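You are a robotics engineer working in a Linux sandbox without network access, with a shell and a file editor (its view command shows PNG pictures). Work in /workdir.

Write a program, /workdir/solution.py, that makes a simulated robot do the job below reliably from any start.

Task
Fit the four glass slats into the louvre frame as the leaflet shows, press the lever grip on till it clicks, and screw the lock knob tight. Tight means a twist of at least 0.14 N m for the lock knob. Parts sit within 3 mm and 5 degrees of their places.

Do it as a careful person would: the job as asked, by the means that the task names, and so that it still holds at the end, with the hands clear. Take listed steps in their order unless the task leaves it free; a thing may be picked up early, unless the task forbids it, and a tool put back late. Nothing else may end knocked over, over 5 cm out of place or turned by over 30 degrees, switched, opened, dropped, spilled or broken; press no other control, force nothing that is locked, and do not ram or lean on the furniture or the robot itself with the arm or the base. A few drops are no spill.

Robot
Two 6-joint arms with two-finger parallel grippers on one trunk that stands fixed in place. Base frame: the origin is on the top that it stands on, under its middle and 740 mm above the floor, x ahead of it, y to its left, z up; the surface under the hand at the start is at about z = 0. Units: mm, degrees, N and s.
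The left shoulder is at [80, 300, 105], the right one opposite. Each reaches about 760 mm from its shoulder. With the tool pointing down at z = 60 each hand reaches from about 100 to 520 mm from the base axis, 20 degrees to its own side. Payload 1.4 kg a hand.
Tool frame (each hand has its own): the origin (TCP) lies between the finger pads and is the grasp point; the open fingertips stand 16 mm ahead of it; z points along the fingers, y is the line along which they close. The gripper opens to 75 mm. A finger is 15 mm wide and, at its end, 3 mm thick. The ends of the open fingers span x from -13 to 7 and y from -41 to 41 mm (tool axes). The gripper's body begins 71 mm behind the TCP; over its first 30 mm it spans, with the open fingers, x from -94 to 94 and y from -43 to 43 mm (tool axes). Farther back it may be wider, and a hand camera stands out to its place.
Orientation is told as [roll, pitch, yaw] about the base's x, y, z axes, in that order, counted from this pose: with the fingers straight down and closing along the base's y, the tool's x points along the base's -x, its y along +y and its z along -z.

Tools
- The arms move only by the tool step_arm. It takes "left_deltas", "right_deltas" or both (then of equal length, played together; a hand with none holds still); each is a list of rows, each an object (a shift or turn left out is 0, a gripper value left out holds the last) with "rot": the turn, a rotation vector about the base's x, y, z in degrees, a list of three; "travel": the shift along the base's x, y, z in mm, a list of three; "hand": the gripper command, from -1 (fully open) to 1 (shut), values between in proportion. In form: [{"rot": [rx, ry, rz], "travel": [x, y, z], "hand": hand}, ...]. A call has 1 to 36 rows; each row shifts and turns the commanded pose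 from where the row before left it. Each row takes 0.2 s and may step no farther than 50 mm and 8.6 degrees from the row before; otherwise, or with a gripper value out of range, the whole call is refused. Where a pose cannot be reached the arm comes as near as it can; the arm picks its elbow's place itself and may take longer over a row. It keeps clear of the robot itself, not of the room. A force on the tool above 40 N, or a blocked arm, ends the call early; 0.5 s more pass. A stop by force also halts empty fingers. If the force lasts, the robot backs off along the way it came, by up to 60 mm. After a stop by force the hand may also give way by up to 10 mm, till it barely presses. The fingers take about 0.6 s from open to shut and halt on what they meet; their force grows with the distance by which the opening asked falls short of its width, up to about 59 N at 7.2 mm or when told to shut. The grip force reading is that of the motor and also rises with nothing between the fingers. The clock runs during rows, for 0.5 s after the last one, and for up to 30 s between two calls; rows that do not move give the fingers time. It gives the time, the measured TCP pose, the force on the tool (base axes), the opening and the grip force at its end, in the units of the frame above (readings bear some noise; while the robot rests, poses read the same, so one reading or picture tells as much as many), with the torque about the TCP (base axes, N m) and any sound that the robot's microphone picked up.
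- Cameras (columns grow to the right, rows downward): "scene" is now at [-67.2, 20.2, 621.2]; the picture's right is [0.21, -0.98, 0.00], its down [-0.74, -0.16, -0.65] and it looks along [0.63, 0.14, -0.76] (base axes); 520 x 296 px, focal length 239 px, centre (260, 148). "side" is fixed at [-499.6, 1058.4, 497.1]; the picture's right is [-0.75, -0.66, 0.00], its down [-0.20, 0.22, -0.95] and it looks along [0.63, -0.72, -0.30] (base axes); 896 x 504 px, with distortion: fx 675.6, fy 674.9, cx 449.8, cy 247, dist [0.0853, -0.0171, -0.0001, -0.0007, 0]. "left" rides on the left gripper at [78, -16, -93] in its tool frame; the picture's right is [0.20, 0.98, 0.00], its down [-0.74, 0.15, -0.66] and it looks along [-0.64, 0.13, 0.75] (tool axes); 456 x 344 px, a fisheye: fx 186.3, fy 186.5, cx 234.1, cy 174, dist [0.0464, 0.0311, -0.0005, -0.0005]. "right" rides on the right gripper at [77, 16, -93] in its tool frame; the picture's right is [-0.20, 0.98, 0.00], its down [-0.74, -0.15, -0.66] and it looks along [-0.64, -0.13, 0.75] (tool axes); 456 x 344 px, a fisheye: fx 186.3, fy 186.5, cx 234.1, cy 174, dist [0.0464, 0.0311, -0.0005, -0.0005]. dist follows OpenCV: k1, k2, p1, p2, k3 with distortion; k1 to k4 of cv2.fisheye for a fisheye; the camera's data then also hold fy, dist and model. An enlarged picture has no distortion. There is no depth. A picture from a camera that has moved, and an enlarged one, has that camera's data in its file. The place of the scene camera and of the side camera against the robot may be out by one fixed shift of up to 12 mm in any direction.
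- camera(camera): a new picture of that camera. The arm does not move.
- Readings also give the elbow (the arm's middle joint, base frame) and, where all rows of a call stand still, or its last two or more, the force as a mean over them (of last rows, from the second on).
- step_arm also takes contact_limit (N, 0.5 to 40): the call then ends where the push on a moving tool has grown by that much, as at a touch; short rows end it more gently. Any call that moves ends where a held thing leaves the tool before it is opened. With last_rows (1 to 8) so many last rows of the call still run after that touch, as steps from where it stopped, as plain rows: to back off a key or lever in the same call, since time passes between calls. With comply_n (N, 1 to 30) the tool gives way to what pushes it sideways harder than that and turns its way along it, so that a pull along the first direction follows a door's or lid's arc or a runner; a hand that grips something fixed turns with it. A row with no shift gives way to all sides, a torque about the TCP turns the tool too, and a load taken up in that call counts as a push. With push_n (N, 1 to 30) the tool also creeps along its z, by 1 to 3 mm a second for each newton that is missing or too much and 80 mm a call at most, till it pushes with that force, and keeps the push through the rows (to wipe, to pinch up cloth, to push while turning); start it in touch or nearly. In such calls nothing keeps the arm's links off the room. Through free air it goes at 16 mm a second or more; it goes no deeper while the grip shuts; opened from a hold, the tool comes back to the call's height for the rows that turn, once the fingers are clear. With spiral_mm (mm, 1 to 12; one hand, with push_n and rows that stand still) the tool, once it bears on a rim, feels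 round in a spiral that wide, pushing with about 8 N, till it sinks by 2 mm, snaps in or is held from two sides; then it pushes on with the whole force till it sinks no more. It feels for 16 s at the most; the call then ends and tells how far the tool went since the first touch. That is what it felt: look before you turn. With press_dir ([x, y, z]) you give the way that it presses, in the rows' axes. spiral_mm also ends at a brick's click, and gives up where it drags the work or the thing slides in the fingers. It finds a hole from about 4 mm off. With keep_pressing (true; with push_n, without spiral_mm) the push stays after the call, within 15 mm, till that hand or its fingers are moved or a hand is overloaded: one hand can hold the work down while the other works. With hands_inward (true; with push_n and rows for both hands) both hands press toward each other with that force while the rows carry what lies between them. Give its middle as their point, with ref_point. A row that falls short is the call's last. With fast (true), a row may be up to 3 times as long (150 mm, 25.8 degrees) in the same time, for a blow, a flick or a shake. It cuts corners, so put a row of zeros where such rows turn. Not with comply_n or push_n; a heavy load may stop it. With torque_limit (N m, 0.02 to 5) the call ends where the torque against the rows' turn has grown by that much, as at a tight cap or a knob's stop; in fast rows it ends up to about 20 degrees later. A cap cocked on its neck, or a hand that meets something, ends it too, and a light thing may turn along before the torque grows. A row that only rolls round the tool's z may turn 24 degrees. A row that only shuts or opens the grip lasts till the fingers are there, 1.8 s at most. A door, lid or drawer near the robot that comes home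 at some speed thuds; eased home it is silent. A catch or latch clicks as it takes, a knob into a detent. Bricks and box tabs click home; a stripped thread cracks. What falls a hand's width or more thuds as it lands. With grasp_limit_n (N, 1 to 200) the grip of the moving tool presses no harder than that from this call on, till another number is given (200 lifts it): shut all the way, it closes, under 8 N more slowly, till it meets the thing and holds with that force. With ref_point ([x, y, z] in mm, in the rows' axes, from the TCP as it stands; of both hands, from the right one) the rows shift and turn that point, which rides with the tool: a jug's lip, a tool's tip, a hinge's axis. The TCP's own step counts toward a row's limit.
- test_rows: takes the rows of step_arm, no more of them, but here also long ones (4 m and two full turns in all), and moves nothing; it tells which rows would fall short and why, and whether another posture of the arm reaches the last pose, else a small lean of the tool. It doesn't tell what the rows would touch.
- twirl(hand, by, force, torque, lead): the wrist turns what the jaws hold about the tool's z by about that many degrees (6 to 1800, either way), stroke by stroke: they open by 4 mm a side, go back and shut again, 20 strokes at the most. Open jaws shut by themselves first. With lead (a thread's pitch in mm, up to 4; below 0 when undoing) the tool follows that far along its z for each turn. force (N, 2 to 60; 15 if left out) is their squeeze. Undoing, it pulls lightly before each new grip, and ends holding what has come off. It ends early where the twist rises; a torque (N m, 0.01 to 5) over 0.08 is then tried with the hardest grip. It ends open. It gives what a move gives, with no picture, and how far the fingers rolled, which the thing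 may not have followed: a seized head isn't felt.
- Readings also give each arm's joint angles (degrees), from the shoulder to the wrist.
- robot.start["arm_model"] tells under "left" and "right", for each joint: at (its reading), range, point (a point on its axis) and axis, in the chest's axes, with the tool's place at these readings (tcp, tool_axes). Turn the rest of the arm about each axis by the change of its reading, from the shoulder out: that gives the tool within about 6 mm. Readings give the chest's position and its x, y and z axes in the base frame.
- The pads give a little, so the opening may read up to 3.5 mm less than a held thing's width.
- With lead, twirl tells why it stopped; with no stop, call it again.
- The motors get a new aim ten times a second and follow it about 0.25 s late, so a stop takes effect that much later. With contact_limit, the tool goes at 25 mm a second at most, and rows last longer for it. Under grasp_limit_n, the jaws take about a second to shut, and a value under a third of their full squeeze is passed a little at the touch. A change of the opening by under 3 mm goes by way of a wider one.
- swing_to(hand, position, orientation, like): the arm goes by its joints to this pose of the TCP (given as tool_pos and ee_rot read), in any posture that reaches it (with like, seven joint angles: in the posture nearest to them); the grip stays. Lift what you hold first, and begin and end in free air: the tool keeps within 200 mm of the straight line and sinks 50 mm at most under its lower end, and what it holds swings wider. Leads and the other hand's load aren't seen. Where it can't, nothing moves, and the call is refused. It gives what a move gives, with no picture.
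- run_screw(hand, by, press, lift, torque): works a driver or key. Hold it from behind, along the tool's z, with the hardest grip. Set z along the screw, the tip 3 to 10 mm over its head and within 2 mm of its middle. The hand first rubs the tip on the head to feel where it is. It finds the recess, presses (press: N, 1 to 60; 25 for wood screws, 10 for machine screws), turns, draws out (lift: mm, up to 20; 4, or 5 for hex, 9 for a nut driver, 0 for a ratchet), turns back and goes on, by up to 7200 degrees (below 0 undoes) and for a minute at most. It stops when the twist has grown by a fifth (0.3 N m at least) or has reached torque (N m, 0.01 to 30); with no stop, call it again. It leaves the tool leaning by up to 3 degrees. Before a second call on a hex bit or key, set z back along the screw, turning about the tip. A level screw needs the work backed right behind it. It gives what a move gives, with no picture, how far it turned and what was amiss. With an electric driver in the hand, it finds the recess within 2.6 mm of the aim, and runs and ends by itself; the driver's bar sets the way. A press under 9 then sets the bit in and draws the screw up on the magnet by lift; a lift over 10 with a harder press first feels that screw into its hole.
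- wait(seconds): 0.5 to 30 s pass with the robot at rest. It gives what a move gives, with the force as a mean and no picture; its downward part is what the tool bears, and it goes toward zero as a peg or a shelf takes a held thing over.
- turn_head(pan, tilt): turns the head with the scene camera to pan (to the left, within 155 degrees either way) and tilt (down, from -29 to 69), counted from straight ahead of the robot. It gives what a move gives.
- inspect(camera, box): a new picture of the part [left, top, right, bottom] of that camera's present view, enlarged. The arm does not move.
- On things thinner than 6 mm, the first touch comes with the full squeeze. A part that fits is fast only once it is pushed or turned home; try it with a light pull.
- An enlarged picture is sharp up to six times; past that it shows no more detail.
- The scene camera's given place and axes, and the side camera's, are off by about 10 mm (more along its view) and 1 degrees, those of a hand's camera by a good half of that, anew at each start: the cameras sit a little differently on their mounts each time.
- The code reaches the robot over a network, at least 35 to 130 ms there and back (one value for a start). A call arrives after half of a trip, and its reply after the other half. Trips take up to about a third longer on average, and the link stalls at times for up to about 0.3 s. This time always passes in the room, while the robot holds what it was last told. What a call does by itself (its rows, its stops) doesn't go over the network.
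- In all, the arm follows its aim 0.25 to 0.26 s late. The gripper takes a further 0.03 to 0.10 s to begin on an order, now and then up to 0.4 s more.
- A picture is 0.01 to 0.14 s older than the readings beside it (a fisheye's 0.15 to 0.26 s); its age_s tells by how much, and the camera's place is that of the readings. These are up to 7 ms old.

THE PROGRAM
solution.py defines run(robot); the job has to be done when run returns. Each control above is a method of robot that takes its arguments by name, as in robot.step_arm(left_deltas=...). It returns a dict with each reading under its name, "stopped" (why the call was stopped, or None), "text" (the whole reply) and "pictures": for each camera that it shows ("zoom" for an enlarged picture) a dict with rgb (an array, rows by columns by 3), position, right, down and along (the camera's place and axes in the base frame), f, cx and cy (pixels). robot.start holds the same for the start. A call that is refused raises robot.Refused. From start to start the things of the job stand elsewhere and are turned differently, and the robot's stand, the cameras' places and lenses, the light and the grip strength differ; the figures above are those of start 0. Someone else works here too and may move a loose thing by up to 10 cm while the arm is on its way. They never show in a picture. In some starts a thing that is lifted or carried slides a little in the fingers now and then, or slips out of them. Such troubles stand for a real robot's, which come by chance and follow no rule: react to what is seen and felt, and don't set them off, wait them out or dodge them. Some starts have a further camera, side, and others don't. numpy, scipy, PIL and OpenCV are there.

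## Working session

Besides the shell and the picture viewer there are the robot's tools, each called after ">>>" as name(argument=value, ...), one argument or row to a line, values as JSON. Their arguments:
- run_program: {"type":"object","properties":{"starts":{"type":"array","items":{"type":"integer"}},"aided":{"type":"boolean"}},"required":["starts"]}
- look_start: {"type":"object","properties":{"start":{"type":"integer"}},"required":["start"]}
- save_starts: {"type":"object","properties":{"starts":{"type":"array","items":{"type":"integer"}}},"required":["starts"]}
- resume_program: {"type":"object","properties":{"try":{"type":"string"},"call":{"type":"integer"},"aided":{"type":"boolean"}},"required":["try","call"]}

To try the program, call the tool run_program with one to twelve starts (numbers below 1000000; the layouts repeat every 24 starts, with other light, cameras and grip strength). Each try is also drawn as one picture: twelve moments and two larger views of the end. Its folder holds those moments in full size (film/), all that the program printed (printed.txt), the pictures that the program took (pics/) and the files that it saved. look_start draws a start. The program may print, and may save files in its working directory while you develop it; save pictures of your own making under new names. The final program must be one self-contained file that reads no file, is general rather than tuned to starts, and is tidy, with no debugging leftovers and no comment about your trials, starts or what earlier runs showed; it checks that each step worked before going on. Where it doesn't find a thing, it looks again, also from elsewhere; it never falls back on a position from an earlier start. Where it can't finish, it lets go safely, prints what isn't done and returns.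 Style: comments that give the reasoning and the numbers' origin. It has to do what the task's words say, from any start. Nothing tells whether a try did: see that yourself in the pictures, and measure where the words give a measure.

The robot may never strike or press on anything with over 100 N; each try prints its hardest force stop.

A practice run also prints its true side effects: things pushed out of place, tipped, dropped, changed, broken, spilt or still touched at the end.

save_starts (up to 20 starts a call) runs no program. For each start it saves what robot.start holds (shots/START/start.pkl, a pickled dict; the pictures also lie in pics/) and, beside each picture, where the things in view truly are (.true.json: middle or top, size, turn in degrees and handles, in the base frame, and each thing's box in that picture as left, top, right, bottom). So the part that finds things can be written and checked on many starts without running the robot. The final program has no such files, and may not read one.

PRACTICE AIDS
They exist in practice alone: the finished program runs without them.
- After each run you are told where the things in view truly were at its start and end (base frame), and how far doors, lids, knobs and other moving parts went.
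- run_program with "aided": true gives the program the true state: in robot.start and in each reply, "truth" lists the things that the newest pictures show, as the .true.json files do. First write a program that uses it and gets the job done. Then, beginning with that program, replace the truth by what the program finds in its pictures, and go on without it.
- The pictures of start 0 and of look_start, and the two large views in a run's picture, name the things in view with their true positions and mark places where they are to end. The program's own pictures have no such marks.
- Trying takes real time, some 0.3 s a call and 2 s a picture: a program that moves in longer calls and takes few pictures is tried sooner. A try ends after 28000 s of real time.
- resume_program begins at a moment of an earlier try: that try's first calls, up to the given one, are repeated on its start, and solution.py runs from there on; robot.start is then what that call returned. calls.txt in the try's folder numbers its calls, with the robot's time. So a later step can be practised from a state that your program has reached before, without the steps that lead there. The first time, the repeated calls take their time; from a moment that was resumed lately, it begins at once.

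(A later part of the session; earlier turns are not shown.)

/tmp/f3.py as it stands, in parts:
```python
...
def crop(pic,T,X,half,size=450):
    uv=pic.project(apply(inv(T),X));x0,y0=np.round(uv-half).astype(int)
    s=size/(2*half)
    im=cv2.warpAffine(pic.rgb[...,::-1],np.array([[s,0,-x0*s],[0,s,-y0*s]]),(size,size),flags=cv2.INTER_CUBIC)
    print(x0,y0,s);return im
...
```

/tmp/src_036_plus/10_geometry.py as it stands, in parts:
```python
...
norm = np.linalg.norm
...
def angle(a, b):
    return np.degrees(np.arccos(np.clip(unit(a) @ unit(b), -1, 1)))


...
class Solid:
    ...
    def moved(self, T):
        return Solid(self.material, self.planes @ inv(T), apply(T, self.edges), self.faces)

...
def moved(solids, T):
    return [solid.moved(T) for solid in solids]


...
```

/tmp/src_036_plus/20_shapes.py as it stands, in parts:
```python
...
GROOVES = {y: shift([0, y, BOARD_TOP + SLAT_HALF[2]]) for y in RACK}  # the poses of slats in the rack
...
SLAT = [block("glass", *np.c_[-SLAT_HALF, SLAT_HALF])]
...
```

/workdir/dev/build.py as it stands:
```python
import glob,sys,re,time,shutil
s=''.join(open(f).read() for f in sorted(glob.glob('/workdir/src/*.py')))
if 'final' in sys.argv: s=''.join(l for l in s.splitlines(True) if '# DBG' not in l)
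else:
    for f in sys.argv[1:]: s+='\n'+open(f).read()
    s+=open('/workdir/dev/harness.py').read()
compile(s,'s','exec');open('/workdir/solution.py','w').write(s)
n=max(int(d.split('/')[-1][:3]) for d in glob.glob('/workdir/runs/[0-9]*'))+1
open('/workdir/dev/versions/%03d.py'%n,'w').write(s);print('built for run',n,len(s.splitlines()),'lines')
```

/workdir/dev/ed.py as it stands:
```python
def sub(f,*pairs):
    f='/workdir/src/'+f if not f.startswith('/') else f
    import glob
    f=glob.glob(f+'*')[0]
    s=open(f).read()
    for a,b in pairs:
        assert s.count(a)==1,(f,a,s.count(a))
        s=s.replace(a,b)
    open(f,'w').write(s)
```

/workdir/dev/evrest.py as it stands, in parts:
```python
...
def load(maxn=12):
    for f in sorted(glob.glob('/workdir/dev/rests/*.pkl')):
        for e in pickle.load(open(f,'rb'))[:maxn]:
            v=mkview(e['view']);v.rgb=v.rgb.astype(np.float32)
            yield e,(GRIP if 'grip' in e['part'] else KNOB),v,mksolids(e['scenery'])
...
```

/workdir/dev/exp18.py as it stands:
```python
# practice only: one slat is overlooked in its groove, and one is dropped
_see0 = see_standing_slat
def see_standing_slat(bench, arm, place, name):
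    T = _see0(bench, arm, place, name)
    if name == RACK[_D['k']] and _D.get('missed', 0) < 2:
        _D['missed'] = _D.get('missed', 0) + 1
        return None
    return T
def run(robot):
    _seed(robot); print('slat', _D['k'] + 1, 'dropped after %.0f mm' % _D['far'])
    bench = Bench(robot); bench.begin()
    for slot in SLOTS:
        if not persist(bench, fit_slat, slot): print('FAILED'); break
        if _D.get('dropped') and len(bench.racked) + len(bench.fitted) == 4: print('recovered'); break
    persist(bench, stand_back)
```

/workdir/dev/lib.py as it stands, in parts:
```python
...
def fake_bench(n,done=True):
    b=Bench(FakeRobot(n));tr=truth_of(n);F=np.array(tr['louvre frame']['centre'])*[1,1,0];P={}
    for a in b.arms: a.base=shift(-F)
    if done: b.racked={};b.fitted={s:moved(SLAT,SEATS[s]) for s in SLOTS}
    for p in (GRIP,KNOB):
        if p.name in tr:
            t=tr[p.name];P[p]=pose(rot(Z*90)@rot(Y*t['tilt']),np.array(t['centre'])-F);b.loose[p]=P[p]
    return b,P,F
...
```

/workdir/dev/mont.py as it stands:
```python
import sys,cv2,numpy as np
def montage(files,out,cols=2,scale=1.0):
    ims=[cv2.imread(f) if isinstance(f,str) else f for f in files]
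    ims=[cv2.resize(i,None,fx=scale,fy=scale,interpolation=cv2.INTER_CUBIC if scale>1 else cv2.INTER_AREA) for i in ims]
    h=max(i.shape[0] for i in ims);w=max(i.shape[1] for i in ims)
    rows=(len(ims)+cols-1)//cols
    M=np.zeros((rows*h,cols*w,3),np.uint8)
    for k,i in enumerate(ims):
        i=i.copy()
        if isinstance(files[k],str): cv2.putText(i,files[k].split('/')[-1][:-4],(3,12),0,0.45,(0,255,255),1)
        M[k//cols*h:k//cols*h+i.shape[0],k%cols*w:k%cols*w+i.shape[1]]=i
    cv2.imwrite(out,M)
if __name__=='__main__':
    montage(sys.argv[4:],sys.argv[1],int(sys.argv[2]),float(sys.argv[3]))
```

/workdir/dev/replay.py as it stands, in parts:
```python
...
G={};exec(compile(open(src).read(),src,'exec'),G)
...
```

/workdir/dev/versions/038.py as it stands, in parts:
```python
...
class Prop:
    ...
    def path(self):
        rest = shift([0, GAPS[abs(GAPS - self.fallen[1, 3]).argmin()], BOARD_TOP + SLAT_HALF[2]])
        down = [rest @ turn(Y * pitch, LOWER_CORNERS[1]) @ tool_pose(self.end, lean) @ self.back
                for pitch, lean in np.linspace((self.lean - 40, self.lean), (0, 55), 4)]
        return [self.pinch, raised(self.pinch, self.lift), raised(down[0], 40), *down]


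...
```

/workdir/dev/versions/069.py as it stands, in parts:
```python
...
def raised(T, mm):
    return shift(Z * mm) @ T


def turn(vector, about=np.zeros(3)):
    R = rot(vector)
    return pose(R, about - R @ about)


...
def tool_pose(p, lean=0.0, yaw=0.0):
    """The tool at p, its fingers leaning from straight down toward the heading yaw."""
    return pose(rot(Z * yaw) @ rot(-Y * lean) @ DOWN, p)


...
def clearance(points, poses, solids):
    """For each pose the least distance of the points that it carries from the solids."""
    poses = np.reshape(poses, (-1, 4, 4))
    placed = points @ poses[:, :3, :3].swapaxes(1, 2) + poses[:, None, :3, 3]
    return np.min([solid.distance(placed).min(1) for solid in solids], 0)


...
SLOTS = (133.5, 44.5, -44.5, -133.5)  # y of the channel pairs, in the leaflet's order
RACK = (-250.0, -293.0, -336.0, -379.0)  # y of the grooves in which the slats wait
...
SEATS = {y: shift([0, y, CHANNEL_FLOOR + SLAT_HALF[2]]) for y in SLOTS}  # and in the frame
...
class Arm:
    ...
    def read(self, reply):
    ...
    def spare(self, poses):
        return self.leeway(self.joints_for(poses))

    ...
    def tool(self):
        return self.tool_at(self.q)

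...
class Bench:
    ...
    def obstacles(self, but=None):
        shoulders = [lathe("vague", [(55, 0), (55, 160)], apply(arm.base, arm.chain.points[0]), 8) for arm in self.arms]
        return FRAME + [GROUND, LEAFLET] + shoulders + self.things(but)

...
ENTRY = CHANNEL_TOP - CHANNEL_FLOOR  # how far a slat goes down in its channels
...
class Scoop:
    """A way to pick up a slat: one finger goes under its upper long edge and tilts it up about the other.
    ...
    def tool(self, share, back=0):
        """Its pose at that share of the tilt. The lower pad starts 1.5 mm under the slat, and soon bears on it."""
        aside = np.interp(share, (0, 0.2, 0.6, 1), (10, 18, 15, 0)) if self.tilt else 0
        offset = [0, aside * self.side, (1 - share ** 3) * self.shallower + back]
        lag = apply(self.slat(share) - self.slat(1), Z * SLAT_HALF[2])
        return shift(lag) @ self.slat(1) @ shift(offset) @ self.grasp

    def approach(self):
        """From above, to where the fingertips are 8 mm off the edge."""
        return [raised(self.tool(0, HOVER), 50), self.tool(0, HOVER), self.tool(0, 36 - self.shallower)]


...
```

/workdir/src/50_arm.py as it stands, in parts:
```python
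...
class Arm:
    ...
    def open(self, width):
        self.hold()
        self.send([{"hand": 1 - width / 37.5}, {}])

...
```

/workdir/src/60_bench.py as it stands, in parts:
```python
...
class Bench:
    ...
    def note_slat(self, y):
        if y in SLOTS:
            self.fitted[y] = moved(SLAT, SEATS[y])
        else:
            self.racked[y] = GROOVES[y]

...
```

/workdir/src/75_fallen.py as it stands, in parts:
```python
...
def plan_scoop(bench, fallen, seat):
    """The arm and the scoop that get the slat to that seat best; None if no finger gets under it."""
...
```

```bash
cd /workdir && python3 - <<'E'
from PIL import Image
W=Image.new('RGB',(1280,400))
for i,n in enumerate((342,347)):
    W.paste(Image.open(f'runs/069_start{n}/film.png').crop((0,600,640,1000)),(640*i,0))
W.save('/tmp/a.png')
E
for n in 342 347 337; do echo == $n; grep -E " fallen |DROP|scoop" runs/069_start$n/log.txt | cut -c1-190 | head -12; done; cat dev/slips.py | head -30; grep -l "left the tool" runs/0[3-6]*/printed.txt | wc -l; ls -d runs/0[3-6]* | wc -l
```

```text
== 342
37 81s f20 fallen -250 552.50 [  -1.33 -248.87   63.38] [  -0.11 -250.88   61.22] [0.   1.   0.01] 1.00 99 
49 115s f25 DROP 0 204.96 [  34.39 -101.81  257.48]
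79 178s f46 fallen -250 1025.60 [  19.52 -146.6    95.39] [  21.14 -145.52   95.05] [-0.02 -0.92  0.39] 0.77 203 
90 195s f54 fallen -60 1084.20 [  24.7  -145.01   93.63] [  22.43 -146.01   92.94] [ 0.02  0.92 -0.39] 0.97 310 
148 359s f78 fallen -250 984.00 [  19.68 -147.38   96.98] [  21.11 -145.43   94.9 ] [ 0.02  0.92 -0.39] 0.75 196 
160 398s f83 fallen -60 226.50 [  19.41 -144.78   94.68] [  20.98 -145.57   94.28] [ 0.03  0.92 -0.39] 0.77 223 
172 433s f87 fallen -400 497.20 [  18.9  -147.06   98.12] [  20.65 -146.62   96.31] [ 0.04  0.93 -0.37] 0.61 97 
183 461s f91 fallen 130 370.20 [  17.49 -138.5    99.11] [  20.13 -144.02   95.68] [ 0.03  0.92 -0.39] 0.76 135 
197 502s f95 fallen -250 986.90 [  19.7  -147.95   96.63] [  21.13 -145.51   94.94] [-0.02 -0.92  0.39] 0.75 195 
209 540s f99 fallen -60 224.40 [  16.48 -143.77   97.15] [  20.33 -145.04   95.27] [ 0.02  0.92 -0.39] 0.75 217 
221 575s f103 fallen -400 487.80 [  19.82 -147.2    97.47] [  21.13 -145.64   95.32] [ 0.04  0.92 -0.4 ] 0.61 94 
232 603s f107 fallen 130 364.40 [  16.17 -137.32   99.52] [  19.4  -143.15   96.05] [ 0.02  0.92 -0.39] 0.73 128 
== 347
50 118s f28 fallen -250 371.40 [   0.08 -251.47   64.92] [  -0.56 -250.85   62.5 ] [-0.    1.   -0.01] 0.98 174 
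64 168s f32 DROP 0 184.70 [  14.19 -102.51  253.31]
95 236s f55 fallen -250 815.30 [  38.52 -123.6    76.05] [  40.3  -122.54   74.94] [ 0.61 -0.18 -0.77] 0.83 225 
107 262s f60 fallen -250 812.90 [  36.54 -126.15   79.34] [  40.03 -122.61   75.2 ] [-0.62  0.18  0.77] 0.80 214 
118 281s f72 fallen -60 2289.30 [  40.04 -122.21   74.73] [  43.46 -122.84   70.56] [ 0.59 -0.12 -0.8 ] 0.70 243 
127 302s f77 fallen -400 478.00 [  41.23 -124.8    77.5 ] [  41.45 -121.22   73.64] [ 0.6  -0.17 -0.78] 0.92 112 
157 365s f100 fallen -250 819.40 [  39.44 -123.44   76.61] [  40.64 -122.27   74.69] [-0.61  0.18  0.77] 0.81 218 
168 384s f111 fallen -60 2297.40 [  39.03 -122.84   75.81] [  43.44 -122.76   70.98] [-0.6   0.13  0.79] 0.72 249 
177 405s f116 fallen -400 461.40 [  42.65 -135.73   79.63] [  39.98 -134.1    76.21] [0.12 0.98 0.15] 0.70 80 
198 448s f127 fallen 130 711.50 [  41.29 -120.4    73.46] [  44.77 -125.53   70.2 ] [-0.62  0.18  0.76] 0.89 185 
212 488s f132 fallen -250 802.70 [  40.03 -123.66   76.34] [  40.96 -122.21   74.72] [-0.62  0.18  0.77] 0.83 223 
== 337
64 145s f30 fallen -250 435.00 [  -2.07 -291.13   67.97] [  -1.19 -293.44   63.61] [ 0.  1. -0.] 0.99 93 
77 181s f34 DROP 1 98.23 [  -5.33 -219.4   207.  ]
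104 241s f48 fallen -250 1318.50 [  12.26 -242.06   51.52] [  14.59 -241.26   48.62] [ 0.01 -0.5   0.87] 1.00 189 
138 322s f55 fallen -250 1183.40 [ -63.5  -242.22   51.04] [ -63.09 -241.59   48.81] [-0.01  0.49 -0.87] 0.95 164 
195 471s f89 fallen -250 1237.60 [ -64.74 -242.65   52.92] [ -63.19 -241.73   48.98] [-0.02  0.48 -0.87] 0.96 171 
224 539s f96 fallen -250 1035.80 [ -92.69 -241.29   48.02] [ -93.8  -242.31   48.7 ] [-0.01  0.53 -0.85] 1.00 167 
224 539s f96 scoop left 10.00 0 [-55.   0.  38.] 35.00
"""slips.py RUN...: how far held things slid against the told tool pose (aided runs)"""
import pickle,glob,sys,numpy as np
from scipy.spatial.transform import Rotation as Ro
np.set_printoptions(precision=0,suppress=True,linewidth=200)
for d in sorted(sum((glob.glob(f'/workdir/runs/{a}*/rec.pkl') for a in sys.argv[1:]),[])):
    rec=pickle.load(open(d,'rb'));out=[];n=0
    for s in('left','right'):
        last=None
        for i,(name,k,r) in enumerate(rec):
            if s+'_width' not in r or s+'_deltas' not in k: continue
            if r.get('stopped'): out.append(f'{i}:STOP {r["stopped"][:22]}')
            p=np.array(r[s+'_tool_pos']);T=[t for t in r.get('truth') or [] if t['name'] in('glass slat','lever grip','lock knob')]
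            if r[s+'_grip_force']>25 and T:
                t=min(T,key=lambda t:np.linalg.norm(t['centre']-p));o=Ro.from_euler('xyz',r[s+'_ee_rot'],degrees=True).inv().apply(t['centre']-p)
                n+=last is None
                if last is None: t0=r['time']
                elif np.linalg.norm(o-last)>4: out.append(f'{i}:{t["name"][-4:]}{o-last} +{r["time"]-t0:.0f}s w{r[s+"_width"]}')
                last=o
            else: last=None
    print(d.split('/')[-2],n,'; '.join(out).replace('.]',']').replace('. ',' ').replace('  ',' '))
11
165
```

View /tmp/a.png

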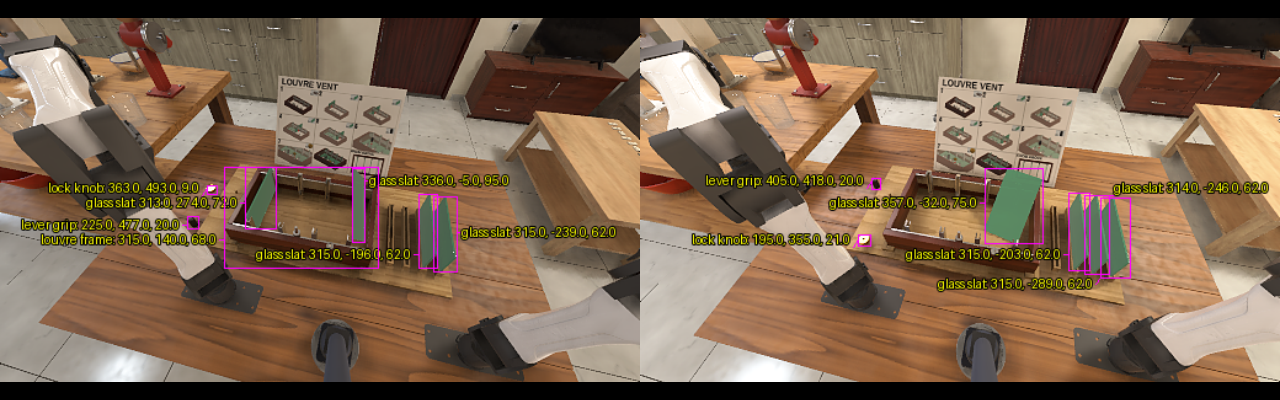

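```bash
cd /workdir && cat > /tmp/sl.py <<'E'
import pickle,glob,numpy as np,os
np.set_printoptions(precision=0,suppress=True,linewidth=200)
seen=set();nsl=0;starts=set()
for d in sorted(glob.glob('/workdir/runs/*/rec.pkl')):
    rec=pickle.load(open(d,'rb'));n=d.split('/')[-2]
    for s in('left','right'):
        g=None
        for i,(name,k,r) in enumerate(rec):
            if s+'_deltas' not in k: continue
            if k[s+'_deltas'][0].get('hand')==1.0:
                g=(r[s+'_width'],np.array(r[s+'_tool_pos']),r['time'])
                if 1<g[0]<8: nsl+=1;starts.add(n[4:])
            if r.get('stopped') and 'left the tool' in r['stopped'] and g and not any('hand' in x for x in k[s+'_deltas']):
                print(n,i,'w',g[0],'moved',np.array(r[s+'_tool_pos'])-g[1],'after %.1f s'%(r['time']-g[2]))
print(nsl,len(starts))
E
python3 /tmp/sl.py; for f in $(grep -l "left the tool\|left the fingers" runs/*/printed.txt); do d=$(dirname $f); [ -f $d/rec.pkl ] || echo $d; done
```

```text
018_start2 157 w 27.3 moved [-17. -15.   0.] after 8.4 s
019_start49 343 w 26.3 moved [-14. -14.  -4.] after 8.3 s
019_start54 279 w 26.1 moved [-27. -18.  -0.] after 7.3 s
019_start62 298 w 26.5 moved [ 11. -15.   3.] after 3.1 s
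023_start61 330 w 27.0 moved [ 14. -13.  -1.] after 8.2 s
023_start61 355 w 26.6 moved [ 12. -15.   3.] after 10.5 s
024_start72 178 w 18.9 moved [21. 39. 65.] after 6.1 s
026_start100 143 w 18.9 moved [ 1.  0. 44.] after 4.0 s
026_start78 170 w 18.9 moved [100. -60. 127.] after 9.2 s
027_start121 203 w 26.6 moved [-196.   19.   38.] after 10.0 s
028_start150 139 w 4.6 moved [27. 61. 87.] after 6.4 s
036_start169 72 w 4.6 moved [ 4. -1. 62.] after 6.6 s
036_start174 122 w 4.6 moved [ 10. -29. 104.] after 5.2 s
037_start183 55 w 5.1 moved [ 11.  -0. 112.] after 10.5 s
040_start181 45 w 5.3 moved [ 52.  11. 121.] after 25.3 s
060_start244 123 w 22.9 moved [15. -9. -1.] after 3.0 s
065_start283 217 w 26.6 moved [ 1.  1. 38.] after 2.6 s
065_start285 88 w 4.7 moved [ 29.  83. 102.] after 7.4 s
068_start220 177 w 25.7 moved [ 1. -1. 40.] after 2.9 s
598 122
runs/062_start268
runs/062_start273
runs/066_start314
```

```bash
cd /workdir && cp dev/versions/069.py /tmp/v69.py && python3 dev/replay.py 069_start342 54 54 q >/dev/null; cp /tmp/fits.pkl /tmp/f342.pkl; cp /tmp/a.png /tmp/b.png; python3 dev/replay.py 069_start347 55 55 q >/dev/null; cp /tmp/fits.pkl /tmp/f347.pkl; cat > /tmp/why.py <<'E'
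exec(open('/workdir/dev/lib.py').read())
for n,f in ((6,'/tmp/f342.pkl'),(11,'/tmp/f347.pkl')):
    T=list(pickle.load(open(f,'rb')).values())[0]['T'];print(T)
    b,P,F=fake_bench(n,False);del b.racked[RACK[0]];ob=b.obstacles('fallen');seat=SEATS[SLOTS[0]]
    for arm in b.arms:
      hull=arm.hull(28);out=[]
      for x,lean,fl in itertools.product((-70,-55,-45,-30,-15,0,20,45),range(-25,76,10),range(4)):
        grasp=tool_pose([x,0,38],lean);U=T@turn(180*(0*X,X,Y,Z)[fl])
        if U[2,2]<-.3: continue
        sc=Scoop(U,grasp,0,0);path=np.array(sc.approach()+[sc.tool(0)])
        room=clearance(hull,path,ob).min();sp=arm.spare(path).min()
        if room>0 and sp>0: out.append((x,lean,fl,round(U[2,0],2),round(room),round(sp),[round(arm.spare([s@grasp,raised(s,ENTRY+20)@grasp]).min()) for s in SEATS.values()]))
      print(n,arm.side,len(out));[print('  ',o) for o in out[::max(1,len(out)//12)]]
E
python3 /tmp/why.py
```

```text
[[   0.89    0.02   -0.46   22.43]
 [   0.16    0.92    0.36 -146.01]
 [   0.43   -0.39    0.82   92.94]
 [   0.      0.      0.      1.  ]]
6 left 57
   (-70, -25, 0, np.float64(0.43), 6, 17, [-30, -30, -32, -99])
   (-70, 15, 0, np.float64(0.43), 5, 30, [-2, -2, -4, -10])
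   (-55, -25, 0, np.float64(0.43), 14, 14, [-31, -31, -35, -99])
   (-55, 15, 0, np.float64(0.43), 12, 31, [-1, -2, -4, -10])
   (-45, -25, 0, np.float64(0.43), 20, 13, [-32, -32, -37, -99])
   (-45, 15, 0, np.float64(0.43), 18, 32, [-1, -1, -3, -10])
   (-30, -25, 0, np.float64(0.43), 22, 10, [-33, -34, -41, -99])
   (-30, 15, 0, np.float64(0.43), 22, 34, [0, -1, -3, -11])
   (-15, -15, 0, np.float64(0.43), 27, 17, [-27, -28, -34, -99])
   (-15, 25, 0, np.float64(0.43), 13, 30, [10, 9, 6, -2])
   (0, -5, 0, np.float64(0.43), 34, 24, [-19, -20, -25, -99])
   (20, -25, 0, np.float64(0.43), 33, 1, [-42, -50, -99, -99])
   (20, 15, 0, np.float64(0.43), 20, 40, [1, 0, -4, -18])
   (45, -5, 0, np.float64(0.43), 27, 19, [-24, -27, -99, -99])
   (45, 45, 0, np.float64(0.43), 1, 24, [23, 29, 30, 22])
6 right 3
   (-55, 45, 0, np.float64(0.43), 3, 2, [-99, -99, -3, 11])
   (-45, 45, 0, np.float64(0.43), 0, 2, [-99, -99, -2, 12])
   (-30, 35, 0, np.float64(0.43), 2, 1, [-99, -99, -99, 5])
[[   0.74    0.61    0.27   40.3 ]
 [  -0.2    -0.18    0.96 -122.54]
 [   0.64   -0.77   -0.01   74.94]
 [   0.      0.      0.      1.  ]]
11 left 0
11 right 0
```

```bash
cd /workdir && python3 - <<'E'
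exec(open('/workdir/dev/lib.py').read())
C=pickle.load(open('dev/fallen_cases.pkl','rb'));print(type(C),len(C))
for c in (C.items() if isinstance(C,dict) else C): print([x if np.ndim(x)!=2 else (x[:3,3],x[:3,1]) for x in (c if not isinstance(c,dict) else c.values())])
import collections
print(collections.Counter(tuple(fake_bench(n)[2][:2].round().tolist()) for n in range(24)), [tuple(fake_bench(n)[2][:2].round().tolist()) for n in range(24)])
E
```

```text
<class 'dict'> 12Traceback (most recent call last):
    return a.ndim
           ^^^^^^
AttributeError: 'tuple' object has no attribute 'ndim'

During handling of the above exception, another exception occurred:

Traceback (most recent call last):
  File "<stdin>", line 3, in <module>
ValueError: setting an array element with a sequence. The requested array has an inhomogeneous shape after 1 dimensions. The detected shape was (2,) + inhomogeneous part.
```

```bash
cd /workdir && python3 - <<'E'
exec(open('/workdir/dev/lib.py').read())
C=pickle.load(open('dev/fallen_cases.pkl','rb'))
for k,c in C.items(): print(k,[(x[:3,3],x[:3,1]) if isinstance(x,np.ndarray) else x for x in c])
print({tuple(fake_bench(n)[2][:2].round().tolist()):n for n in range(24) if os.path.exists(f'shots/{n}/start.pkl')})
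E
grep -h " fallen " runs/*/log.txt | awk '{print}' | python3 -c "
import sys,re,numpy as np
S=[]
for l in sys.stdin:
    m=re.findall(r'\[(.*?)\]',l)
    try:
        p,n=[np.array(x.split(),float) for x in m[1:3]];s=float(l.split(']')[3].split()[0])
    except: continue
    if s>.82 and all(np.linalg.norm(p-q)>8 for q,_ in S): S.append((p,n))
for p,n in S: print(p.round(),n)
"
```

```text
168 [2, (array([  21., -208.,   59.]), array([ 0.  ,  0.92, -0.39]))]
169 [0, (array([  21.18, -120.55,   66.73]), array([-0.57, -0.07,  0.82]))]
172 [0, (array([  49., -214.,   56.]), array([ 0.  ,  0.86, -0.52]))]
173 [3, (array([  23.97, -288.6 ,   48.29]), array([ 0.  , -0.65,  0.76]))]
174 [0, (array([  25., -204.,   61.]), array([ 0.  ,  0.97, -0.24]))]
175 [0, (array([   3., -218.,   67.]), array([ 0.  ,  0.63, -0.78]))]
177 [1, (array([  24.64, -247.18,   44.05]), array([ 0.01,  0.63, -0.78]))]
178 [1, (array([   9.42, -250.97,   34.45]), array([-0.  , -0.02,  1.  ]))]
179 [2, (array([  26.54, -125.82,   69.21]), array([-0.58, -0.03,  0.81]))]
181 [3, (array([  22.34, -399.89,   29.59]), array([ 0.  , -0.52,  0.86]))]
182 [3, (array([  16.65, -387.02,   35.68]), array([ 0.  , -0.02, -1.  ]))]
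190 [1, (array([  18.74, -215.27,   68.01]), array([ 0.  ,  0.68, -0.74]))]
{(365.0, 190.0): 23, (315.0, 290.0): 4, (365.0, 90.0): 14, (315.0, 140.0): 17, (315.0, 190.0): 18, (315.0, 240.0): 9, (365.0, 290.0): 10, (315.0, 90.0): 11, (365.0, 140.0): 19, (365.0, 240.0): 22}
[  21. -208.   59.] [-0.    0.93 -0.37]
[  40. -119.   73.] [-0.61  0.22  0.76]
[  40. -215.   55.] [ 0.    0.86 -0.52]
[  19. -293.   74.] [0.01 1.   0.  ]
[   3. -274.   77.] [0.   0.89 0.46]
[   1. -293.   72.] [-0.    1.   -0.01]
[  36. -246.   36.] [ 0.01 -0.    1.  ]
[  19. -406.   25.] [ 0.   -0.49  0.87]
[  12. -350.   61.] [ 0.01  1.   -0.  ]
[ 10. -93.  63.] [-0.54 -0.03  0.84]
[  29. -206.   62.] [ 0.    0.96 -0.29]
[  23. -311.   59.] [-0.03  1.    0.  ]
[  10. -258.   36.] [0.01 0.01 1.  ]
[  34. -243.   50.] [-0.   -0.64  0.77]
[   3. -248.   37.] [0.   0.03 1.  ]
[  23. -127.   68.] [-0.57 -0.02  0.82]
[  17. -284.   36.] [0.01 0.   1.  ]
[  16. -253.   36.] [-0.   -0.01 -1.  ]
[  10. -300.   49.] [0.01 0.62 0.79]
[  18. -265.   63.] [-0.  1.  0.]
[  20. -244.   49.] [-0.01  0.61 -0.79]
[  67. -250.   82.] [-0.02 -0.66  0.75]
[  26. -214.   55.] [-0.01  0.86 -0.51]
[   0. -217.   64.] [ 0.01  0.69 -0.72]
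[  32. -261.   37.] [ 0.01 -0.    1.  ]
[  19. -238.   80.] [ 0.01  0.97 -0.25]
[   9. -242.   48.] [-0.    0.56 -0.83]
[  32. -122.   71.] [ 0.61  0.06 -0.79]
[  22. -146.   99.] [ 0.04  1.   -0.09]
[  19. -355.   37.] [-0.   -0.01  1.  ]
[   2. -283.   37.] [0.01 0.01 1.  ]
[ -10. -283.   37.] [-0.01 -0.   -1.  ]
[ -11. -247.   36.] [ 0.01 -0.    1.  ]
[ -25. -246.   36.] [ 0.01 -0.    1.  ]
[ -54. -241.   49.] [-0.02  0.49 -0.87]
[ -70. -239.   46.] [-0.01 -0.49  0.87]
[ -62. -281.   40.] [0.05 0.01 1.  ]
[ -85. -239.   46.] [-0.01 -0.48  0.88]
[ -43. -323.   38.] [0.02 0.02 1.  ]
[ -85. -277.   47.] [-0.13 -0.   -0.99]
[ -87. -279.   36.] [-0.01  0.01  1.  ]
[ -23. -241.   48.] [ 0.   -0.5   0.86]
[ -94. -242.   48.] [-0.01  0.53 -0.85]
[ -19. -280.   36.] [-0.01 -0.01 -1.  ]
[  -5. -241.   48.] [-0.01  0.5  -0.87]
[ -13. -256.   43.] [0.01 0.41 0.91]
[ -10. -256.   33.] [-0.01  0.02  1.  ]
[ -86. -261.   37.] [-0.    0.01 -1.  ]
[  14. -248.   74.] [ 0.01  1.   -0.08]
[  49. -210.   69.] [-0.03  0.95 -0.32]
[  62. -208.   60.] [-0.02  0.92 -0.4 ]
[  10. -358.   60.] [-0.02  1.    0.  ]
[  18. -205.   70.] [ 0.01  0.98 -0.21]
[  23. -227.   61.] [-0.01  1.   -0.01]
[  16. -313.   63.] [-0.    1.   -0.02]
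[  14. -342.   47.] [-0.01  0.66  0.75]
[  22. -310.   38.] [-0.01 -0.   -1.  ]
[ -20. -307.   61.] [ 0.    1.   -0.01]
[  -1. -338.   62.] [0.   1.   0.04]
[  -1. -378.   62.] [0.   1.   0.02]
[  -0. -251.   60.] [0.01 1.   0.  ]
[  -1. -293.   64.] [ 0.  1. -0.]
[  23. -284.   78.] [ 0.01  0.98 -0.22]
[  11. -216.   68.] [-0.   -0.67  0.75]
[  45. -126.   70.] [-0.62  0.18  0.76]
```

```bash
cd /workdir && cat > /tmp/ev.py <<'E'
exec(open('/workdir/dev/lib.py').read())
C=pickle.load(open('/workdir/dev/fallen_cases.pkl','rb'))
for n in (342,347): C[n]=(0,list(pickle.load(open(f'/tmp/f{n}.pkl','rb')).values())[0]['T'])
old=scoops_for
def new(fallen, grasp):
    for flip, shallower in itertools.product((0 * X, X, Y, Z), (0, 9, 18)):
        T = fallen @ turn(180 * flip)
        if T[2, 2] > -0.1:
            most = min(30 + 1.2 * shallower, abs(angle(T[:3, 1], Z) - 90)) if abs(T[2, 0]) < 0.4 else 0
            for tilt in np.arange(0, most + 0.1, 10):
                yield Scoop(T, grasp, tilt, shallower)
for c,(k,T) in list(C.items())[int(sys.argv[1])::2]:
    out=[]
    for n in (14,11,17,23,4):
        b,P,F=fake_bench(n,False)
        for j in range(k+1): del b.racked[RACK[j]]
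        for j in range(k): b.note_slat(SLOTS[j])
        scoops_for=old
        if plan_scoop(b,T,SEATS[SLOTS[k]]): out.append('old');continue
        scoops_for=new
        if plan_scoop(b,T,SEATS[SLOTS[k]]): out.append('NEW');continue
        out.append('RACK' if plan_scoop(b,T,GROOVES[RACK[0]]) else '-')
    print(c,k,T[:3,3].round(),T[:3,1],out,flush=True)
E
(timeout 560 python3 /tmp/ev.py 0 > /tmp/x1.txt 2>&1 & timeout 560 python3 /tmp/ev.py 1 > /tmp/x2.txt 2>&1; wait); cat /tmp/x1.txt /tmp/x2.txt
```

```text
168 2 [  21. -208.   59.] [ 0.    0.92 -0.39] ['old', 'old', 'old', 'old', 'old']
172 0 [  49. -214.   56.] [ 0.    0.86 -0.52] ['old', 'old', 'old', 'old', 'old']
174 0 [  25. -204.   61.] [ 0.    0.97 -0.24] ['old', 'old', 'old', 'old', 'old']
177 1 [  25. -247.   44.] [ 0.01  0.63 -0.78] ['old', 'old', 'old', 'old', 'old']
179 2 [  27. -126.   69.] [-0.58 -0.03  0.81] ['-', '-', '-', '-', '-']
182 3 [  17. -387.   36.] [ 0.   -0.02 -1.  ] ['old', 'old', 'old', 'old', 'RACK']
342 0 [  22. -146.   93.] [ 0.02  0.92 -0.39] ['NEW', 'NEW', 'NEW', 'NEW', 'NEW']
169 0 [  21. -121.   67.] [-0.57 -0.07  0.82] ['-', '-', '-', '-', '-']
173 3 [  24. -289.   48.] [ 0.   -0.65  0.76] ['old', 'old', 'old', 'old', 'old']
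175 0 [   3. -218.   67.] [ 0.    0.63 -0.78] ['old', 'old', 'old', 'old', 'old']
178 1 [   9. -251.   34.] [-0.   -0.02  1.  ] ['-', '-', '-', '-', '-']
181 3 [  22. -400.   30.] [ 0.   -0.52  0.86] ['old', 'old', 'old', 'old', 'old']
190 1 [  19. -215.   68.] [ 0.    0.68 -0.74] ['old', 'old', 'old', 'old', 'old']
347 0 [  40. -123.   75.] [ 0.61 -0.18 -0.77] ['-', '-', '-', '-', '-']
```

```bash
cd /workdir && python3 - <<'E'
import sys; sys.path.insert(0,'dev')
from ed import sub
sub('75',('''        if T[2, 2] > -0.1 and abs(T[2, 0]) < 0.4:
            # The upper finger has to clear the slat, which would fall over if tilted past the upright.
            for tilt in np.arange(0, min(30 + 1.2 * shallower, abs(angle(T[:3, 1], Z) - 90)) + 0.1, 10):
''','''        if T[2, 2] > -0.1:
            # The upper finger has to clear the slat, which would fall over if tilted past the upright.
            most = min(30 + 1.2 * shallower, abs(angle(T[:3, 1], Z) - 90))
            on_long_edge = abs(T[2, 0]) < 0.4  # if it isn't, it can only be pinched as it stands
            for tilt in np.arange(0, most * on_long_edge + 0.1, 10):
'''))
E
python3 dev/build.py dev/drop.py dev/exp18.py
```

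```text
built for run 70 2127 lines
```

>>> run_program(
  starts=[342,348,349,350],
)

```text
start 342: the program ran to its end; ended at 665 s after 264 calls; force stops 0; side effects: none; picture: runs/070_start342/film.png
truly, at the start (base frame, mm): glass slat middle [315.0, -110.0, 62.0], turned -90.0 degrees; glass slat middle [315.0, -153.0, 62.0], turned -90.0 degrees; glass slat middle [315.0, -196.0, 62.0], turned -90.0 degrees; glass slat middle [315.0, -239.0, 62.0], turned -90.0 degrees; lever grip middle [225.0, 477.0, 20.0], turned -4.0 degrees; lock knob middle [363.0, 493.0, 9.0], turned -56.0 degrees; louvre frame middle [315.0, 140.0, 68.0], turned -90.0 degrees; louvre leaflet middle [635.0, 117.0, 133.0], turned -90.0 degrees; louvre work board middle [335.0, 90.0, 17.0], turned -90.0 degrees; stove work board middle [375.0, -290.0, -239.0], turned 0.0 degrees; press stand middle [375.0, 460.0, -215.0], turned 0.0 degrees; tambi press work board middle [375.0, 470.0, -235.0], turned 0.0 degrees; press spindle middle [525.0, 540.0, -211.0], turned 0.0 degrees; canoe work board middle [375.0, 90.0, -189.0], turned 0.0 degrees; press barrel middle [225.0, 500.0, -200.0], turned 0.0 degrees
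truly, at the end (base frame, mm): glass slat middle [334.0, 1.0, 64.0], turned -90.0 degrees; glass slat middle [313.0, 274.0, 72.0], turned -90.0 degrees; glass slat middle [315.0, -196.0, 62.0], turned -90.0 degrees; glass slat middle [315.0, -239.0, 62.0], turned -90.0 degrees; lever grip middle [225.0, 477.0, 20.0], turned -4.0 degrees; lock knob middle [363.0, 493.0, 9.0], turned -56.0 degrees; press barrel middle [225.0, 500.0, -200.0], turned 0.0 degrees; louvre frame middle [315.0, 140.0, 68.0], turned -90.0 degrees
slat 1 dropped after 194 mm
Trouble: the slat is not seen in its groove
Trouble: dropped on purpose
Trouble: no arm reaches both the slat and its channels
Trouble: no arm reaches both the slat and its channels
Trouble: no arm reaches both the slat and its channels
Trouble: no arm reaches both the slat and its channels
Trouble: no arm reaches both the slat and its channels
Trouble: no arm reaches both the slat and its channels
FAILED

start 348: the program ran to its end; ended at 459 s after 193 calls; force stops 0; side effects: none; picture: runs/070_start348/film.png
truly, at the start (base frame, mm): glass slat middle [365.0, -60.0, 62.0], turned -90.0 degrees; glass slat middle [365.0, -103.0, 62.0], turned -90.0 degrees; glass slat middle [365.0, -146.0, 62.0], turned -90.0 degrees; glass slat middle [365.0, -189.0, 62.0], turned -90.0 degrees; lever grip middle [228.0, 434.0, 32.0], turned -9.0 degrees; lock knob middle [352.0, 539.0, 9.0], turned -52.0 degrees; louvre frame middle [365.0, 190.0, 68.0], turned -90.0 degrees; louvre work board middle [385.0, 140.0, 17.0], turned -90.0 degrees
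truly, at the end (base frame, mm): glass slat middle [364.0, 323.0, 72.0], turned -90.0 degrees; glass slat middle [364.0, 235.0, 72.0], turned -90.0 degrees; glass slat middle [381.0, -143.0, 57.0], turned -89.0 degrees; glass slat middle [365.0, -192.0, 62.0], turned -90.0 degrees; lever grip middle [228.0, 434.0, 32.0], turned -8.0 degrees; lock knob middle [352.0, 539.0, 9.0], turned -52.0 degrees; louvre frame middle [365.0, 190.0, 68.0], turned -90.0 degrees
slat 3 dropped after 86 mm
Trouble: the slat is not seen in its groove
Trouble: dropped on purpose
Trouble: no arm reaches both the slat and its channels
Trouble: no arm reaches both the slat and its channels
Trouble: no arm reaches both the slat and its channels
Trouble: no arm reaches both the slat and its channels
FAILED

start 349: the program ran to its end; ended at 568 s after 230 calls; force stops 0; side effects: none; picture: runs/070_start349/film.png
truly, at the start (base frame, mm): glass slat middle [365.0, -110.0, 62.0], turned -90.0 degrees; glass slat middle [365.0, -153.0, 62.0], turned -90.0 degrees; glass slat middle [365.0, -196.0, 62.0], turned -90.0 degrees; glass slat middle [365.0, -239.0, 62.0], turned -90.0 degrees; lever grip middle [375.0, 431.0, 32.0], turned 16.0 degrees; lock knob middle [427.0, 468.0, 9.0], turned 74.0 degrees; louvre frame middle [365.0, 140.0, 68.0], turned -90.0 degrees; louvre work board middle [385.0, 90.0, 17.0], turned -90.0 degrees
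truly, at the end (base frame, mm): glass slat middle [363.0, 273.0, 72.0], turned -90.0 degrees; glass slat middle [366.0, 184.0, 72.0], turned -90.0 degrees; glass slat middle [365.0, 95.0, 72.0], turned -90.0 degrees; glass slat middle [364.0, 7.0, 72.0], turned 90.0 degrees; lever grip middle [375.0, 431.0, 32.0], turned 16.0 degrees; lock knob middle [427.0, 468.0, 9.0], turned 74.0 degrees
slat 4 dropped after 58 mm
Trouble: the slat is not seen in its groove
Trouble: dropped on purpose
recovered

start 350: the program ran to its end; ended at 451 s after 185 calls; force stops 0; side effects: none; picture: runs/070_start350/film.png
truly, at the start (base frame, mm): glass slat middle [365.0, -160.0, 62.0], turned -90.0 degrees; glass slat middle [365.0, -203.0, 62.0], turned -90.0 degrees; glass slat middle [365.0, -246.0, 62.0], turned -90.0 degrees; glass slat middle [365.0, -289.0, 62.0], turned -90.0 degrees; lever grip middle [325.0, 325.0, 32.0], turned -33.0 degrees; lock knob middle [428.0, 444.0, 9.0], turned -34.0 degrees; louvre frame middle [365.0, 90.0, 68.0], turned -90.0 degrees; louvre work board middle [385.0, 40.0, 17.0], turned -90.0 degrees; louvre leaflet middle [676.0, 38.0, 133.0], turned -90.0 degrees; stove work board middle [425.0, -340.0, -239.0], turned 0.0 degrees; heat shield middle [630.0, -260.0, -204.0], turned 0.0 degrees; canoe work board middle [425.0, 40.0, -189.0], turned 0.0 degrees
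truly, at the end (base frame, mm): glass slat middle [364.0, 222.0, 72.0], turned -90.0 degrees; glass slat middle [364.0, 134.0, 72.0], turned -90.0 degrees; glass slat middle [365.0, -246.0, 62.0], turned -90.0 degrees; glass slat middle [365.0, -289.0, 62.0], turned -90.0 degrees; lever grip middle [325.0, 325.0, 32.0], turned -33.0 degrees; lock knob middle [428.0, 444.0, 9.0], turned -34.0 degrees
slat 2 dropped after 211 mm
Trouble: the slat is not seen in its groove
Trouble: dropped on purpose
recovered
```

```bash
cd /workdir && python3 - <<'E'
from PIL import Image
W=Image.new('RGB',(1280,400))
for i,n in enumerate((342,348)):
    W.paste(Image.open(f'runs/070_start{n}/film.png').crop((0,600,640,1000)),(640*i,0))
W.save('/tmp/a.png')
E
for n in 342 348 350; do echo == $n; grep -E " fallen |DROP|scoop| plan " runs/070_start$n/log.txt | cut -c1-190 | sed -n '/DROP/,$p' | head -7; done
```

```text
== 342
48 113s f24 DROP 0 195.47 [ 37.16 -87.42 226.66]
77 176s f41 fallen -250 670.00 [  18.21 -141.98   66.05] [  18.79 -140.15   63.84] [0.   0.47 0.88] 0.99 260 
77 176s f41 plan left -20.00 55.00 [ 65.98  54.32 128.08 153.4 ] [23.6  18.27 17.97  3.14] 18.00
90 211s f49 plan left -20.00 45.00 [ 57.53  43.65 120.   145.84] [26.22 13.9  25.36  4.67] 26.00
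133 332s f65 fallen -250 661.80 [  18.76 -139.32   63.73] [  19.38 -139.7    63.14] [0.   0.46 0.89] 0.99 260 
145 358s f69 fallen -250 658.60 [  17.61 -140.32   65.21] [  18.92 -139.79   63.4 ] [0.   0.47 0.88] 0.98 259 
174 422s f86 fallen -250 677.70 [  16.7  -140.87   66.31] [  18.7  -139.93   63.9 ] [0.   0.47 0.88] 0.99 262 
== 348
110 261s f51 DROP 2 98.30 [  -8.87 -248.22  205.45]
137 321s f66 fallen -250 1227.20 [   8.17 -331.84   64.86] [   9.41 -333.5    65.01] [-0.02 -0.4  -0.91] 0.88 153 
149 347s f70 fallen -250 1236.80 [  10.55 -332.36   62.17] [  11.01 -333.11   62.4 ] [0.02 0.4  0.92] 0.90 157 
176 410s f84 fallen -250 1241.00 [   9.44 -332.41   63.72] [  10.38 -333.39   64.47] [0.03 0.4  0.92] 0.89 156 
188 437s f88 fallen -250 1245.00 [  10.09 -332.09   62.74] [  10.44 -333.08   63.73] [-0.02 -0.4  -0.92] 0.90 156 
== 350
89 224s f48 DROP 1 224.23 [-15.59 -85.   234.89]
116 284s f62 fallen -250 858.50 [  19.94 -132.49  116.16] [  22.7  -131.85  116.48] [0.03 1.   0.01] 0.79 250 
125 302s f67 fallen -60 1.00 [ 20.35 180.58 -43.64] [ 20.35 180.58 -43.64] [-0.2   0.86  0.47] 0.00 0 
134 320s f71 fallen -400 548.70 [  16.53 -143.41  115.78] [  21.07 -134.79  108.4 ] [0.   0.99 0.12] 0.89 151 
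134 320s f71 scoop left 0.00 0 [-30.   0.  38.] 25.00
```

View /tmp/a.png

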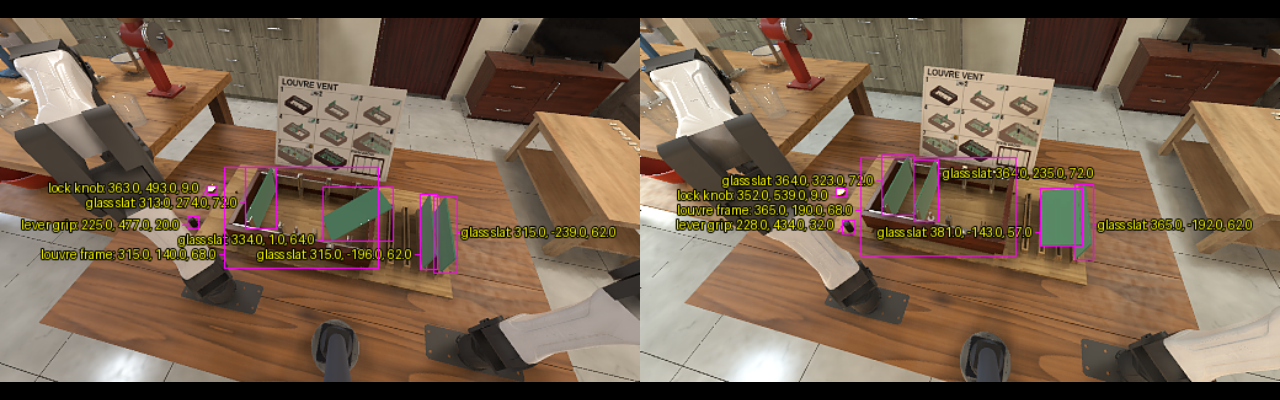

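```bash
cd /workdir && python3 dev/replay.py 070_start342 41 41 q >/dev/null; cp /tmp/fits.pkl /tmp/f1342.pkl; python3 dev/replay.py 070_start348 66 66 q >/dev/null; cp /tmp/fits.pkl /tmp/f348.pkl; cat > /tmp/why.py <<'E'
exec(open('/workdir/dev/lib.py').read())
C=pickle.load(open('/workdir/dev/fallen_cases.pkl','rb'))
for n,k in ((342,0),(347,0),(1342,0),(348,2)): C[n]=(k,list(pickle.load(open(f'/tmp/f{n}.pkl','rb')).values())[0]['T'])
pickle.dump(C,open('/workdir/dev/fallen_cases.pkl','wb'))
for c,n in ((1342,6),(1342,23),(348,12),(169,23),(179,11)):
    k,T=C[c];print(c,T[:3])
    b,P,F=fake_bench(n,False)
    for j in range(k+1): del b.racked[RACK[j]]
    for j in range(k): b.note_slat(SLOTS[j])
    ob=b.obstacles('fallen');G=GROOVES[RACK[0]]
    for arm in b.arms:
      hull=arm.hull(28);out=[]
      for x,lean,fl in itertools.product((-83,-70,-55,-30),range(15,86,10),range(4)):
        grasp=tool_pose([x,0,38],lean);U=T@turn(180*(0*X,X,Y,Z)[fl])
        sc=Scoop(U,grasp,0,0);path=np.array(sc.approach()+[sc.tool(0)])
        room=clearance(hull,path,ob).min();sp=arm.spare(path).min()
        if room>0 and sp>0: out.append((x,lean,fl,float(round(U[2,2],2)),round(room),round(sp),round(arm.spare([G@grasp,raised(G,50)@grasp]).min()),round(clearance(hull,G@grasp,ob+moved(SLAT,G))[0])))
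      print(n,arm.side,len(out));[print('  ',o) for o in out[::max(1,len(out)//10)]]
E
python3 /tmp/why.py
```

```text
1342 [[  -0.49    0.      0.87   18.79]
 [   0.77    0.47    0.43 -140.15]
 [  -0.41    0.88   -0.23   63.84]]
6 left 0
6 right 0
1342 [[  -0.49    0.      0.87   18.79]
 [   0.77    0.47    0.43 -140.15]
 [  -0.41    0.88   -0.23   63.84]]
23 left 0
23 right 0
348 [[   1.     -0.02   -0.01    9.41]
 [   0.     -0.4     0.91 -333.5 ]
 [  -0.03   -0.91   -0.4    65.01]]
12 left 0
12 right 0Traceback (most recent call last):
  File "/tmp/why.py", line 6, in <module>
    k,T=C[c];print(c,T[:3])
        ~^^^
KeyError: 169
```

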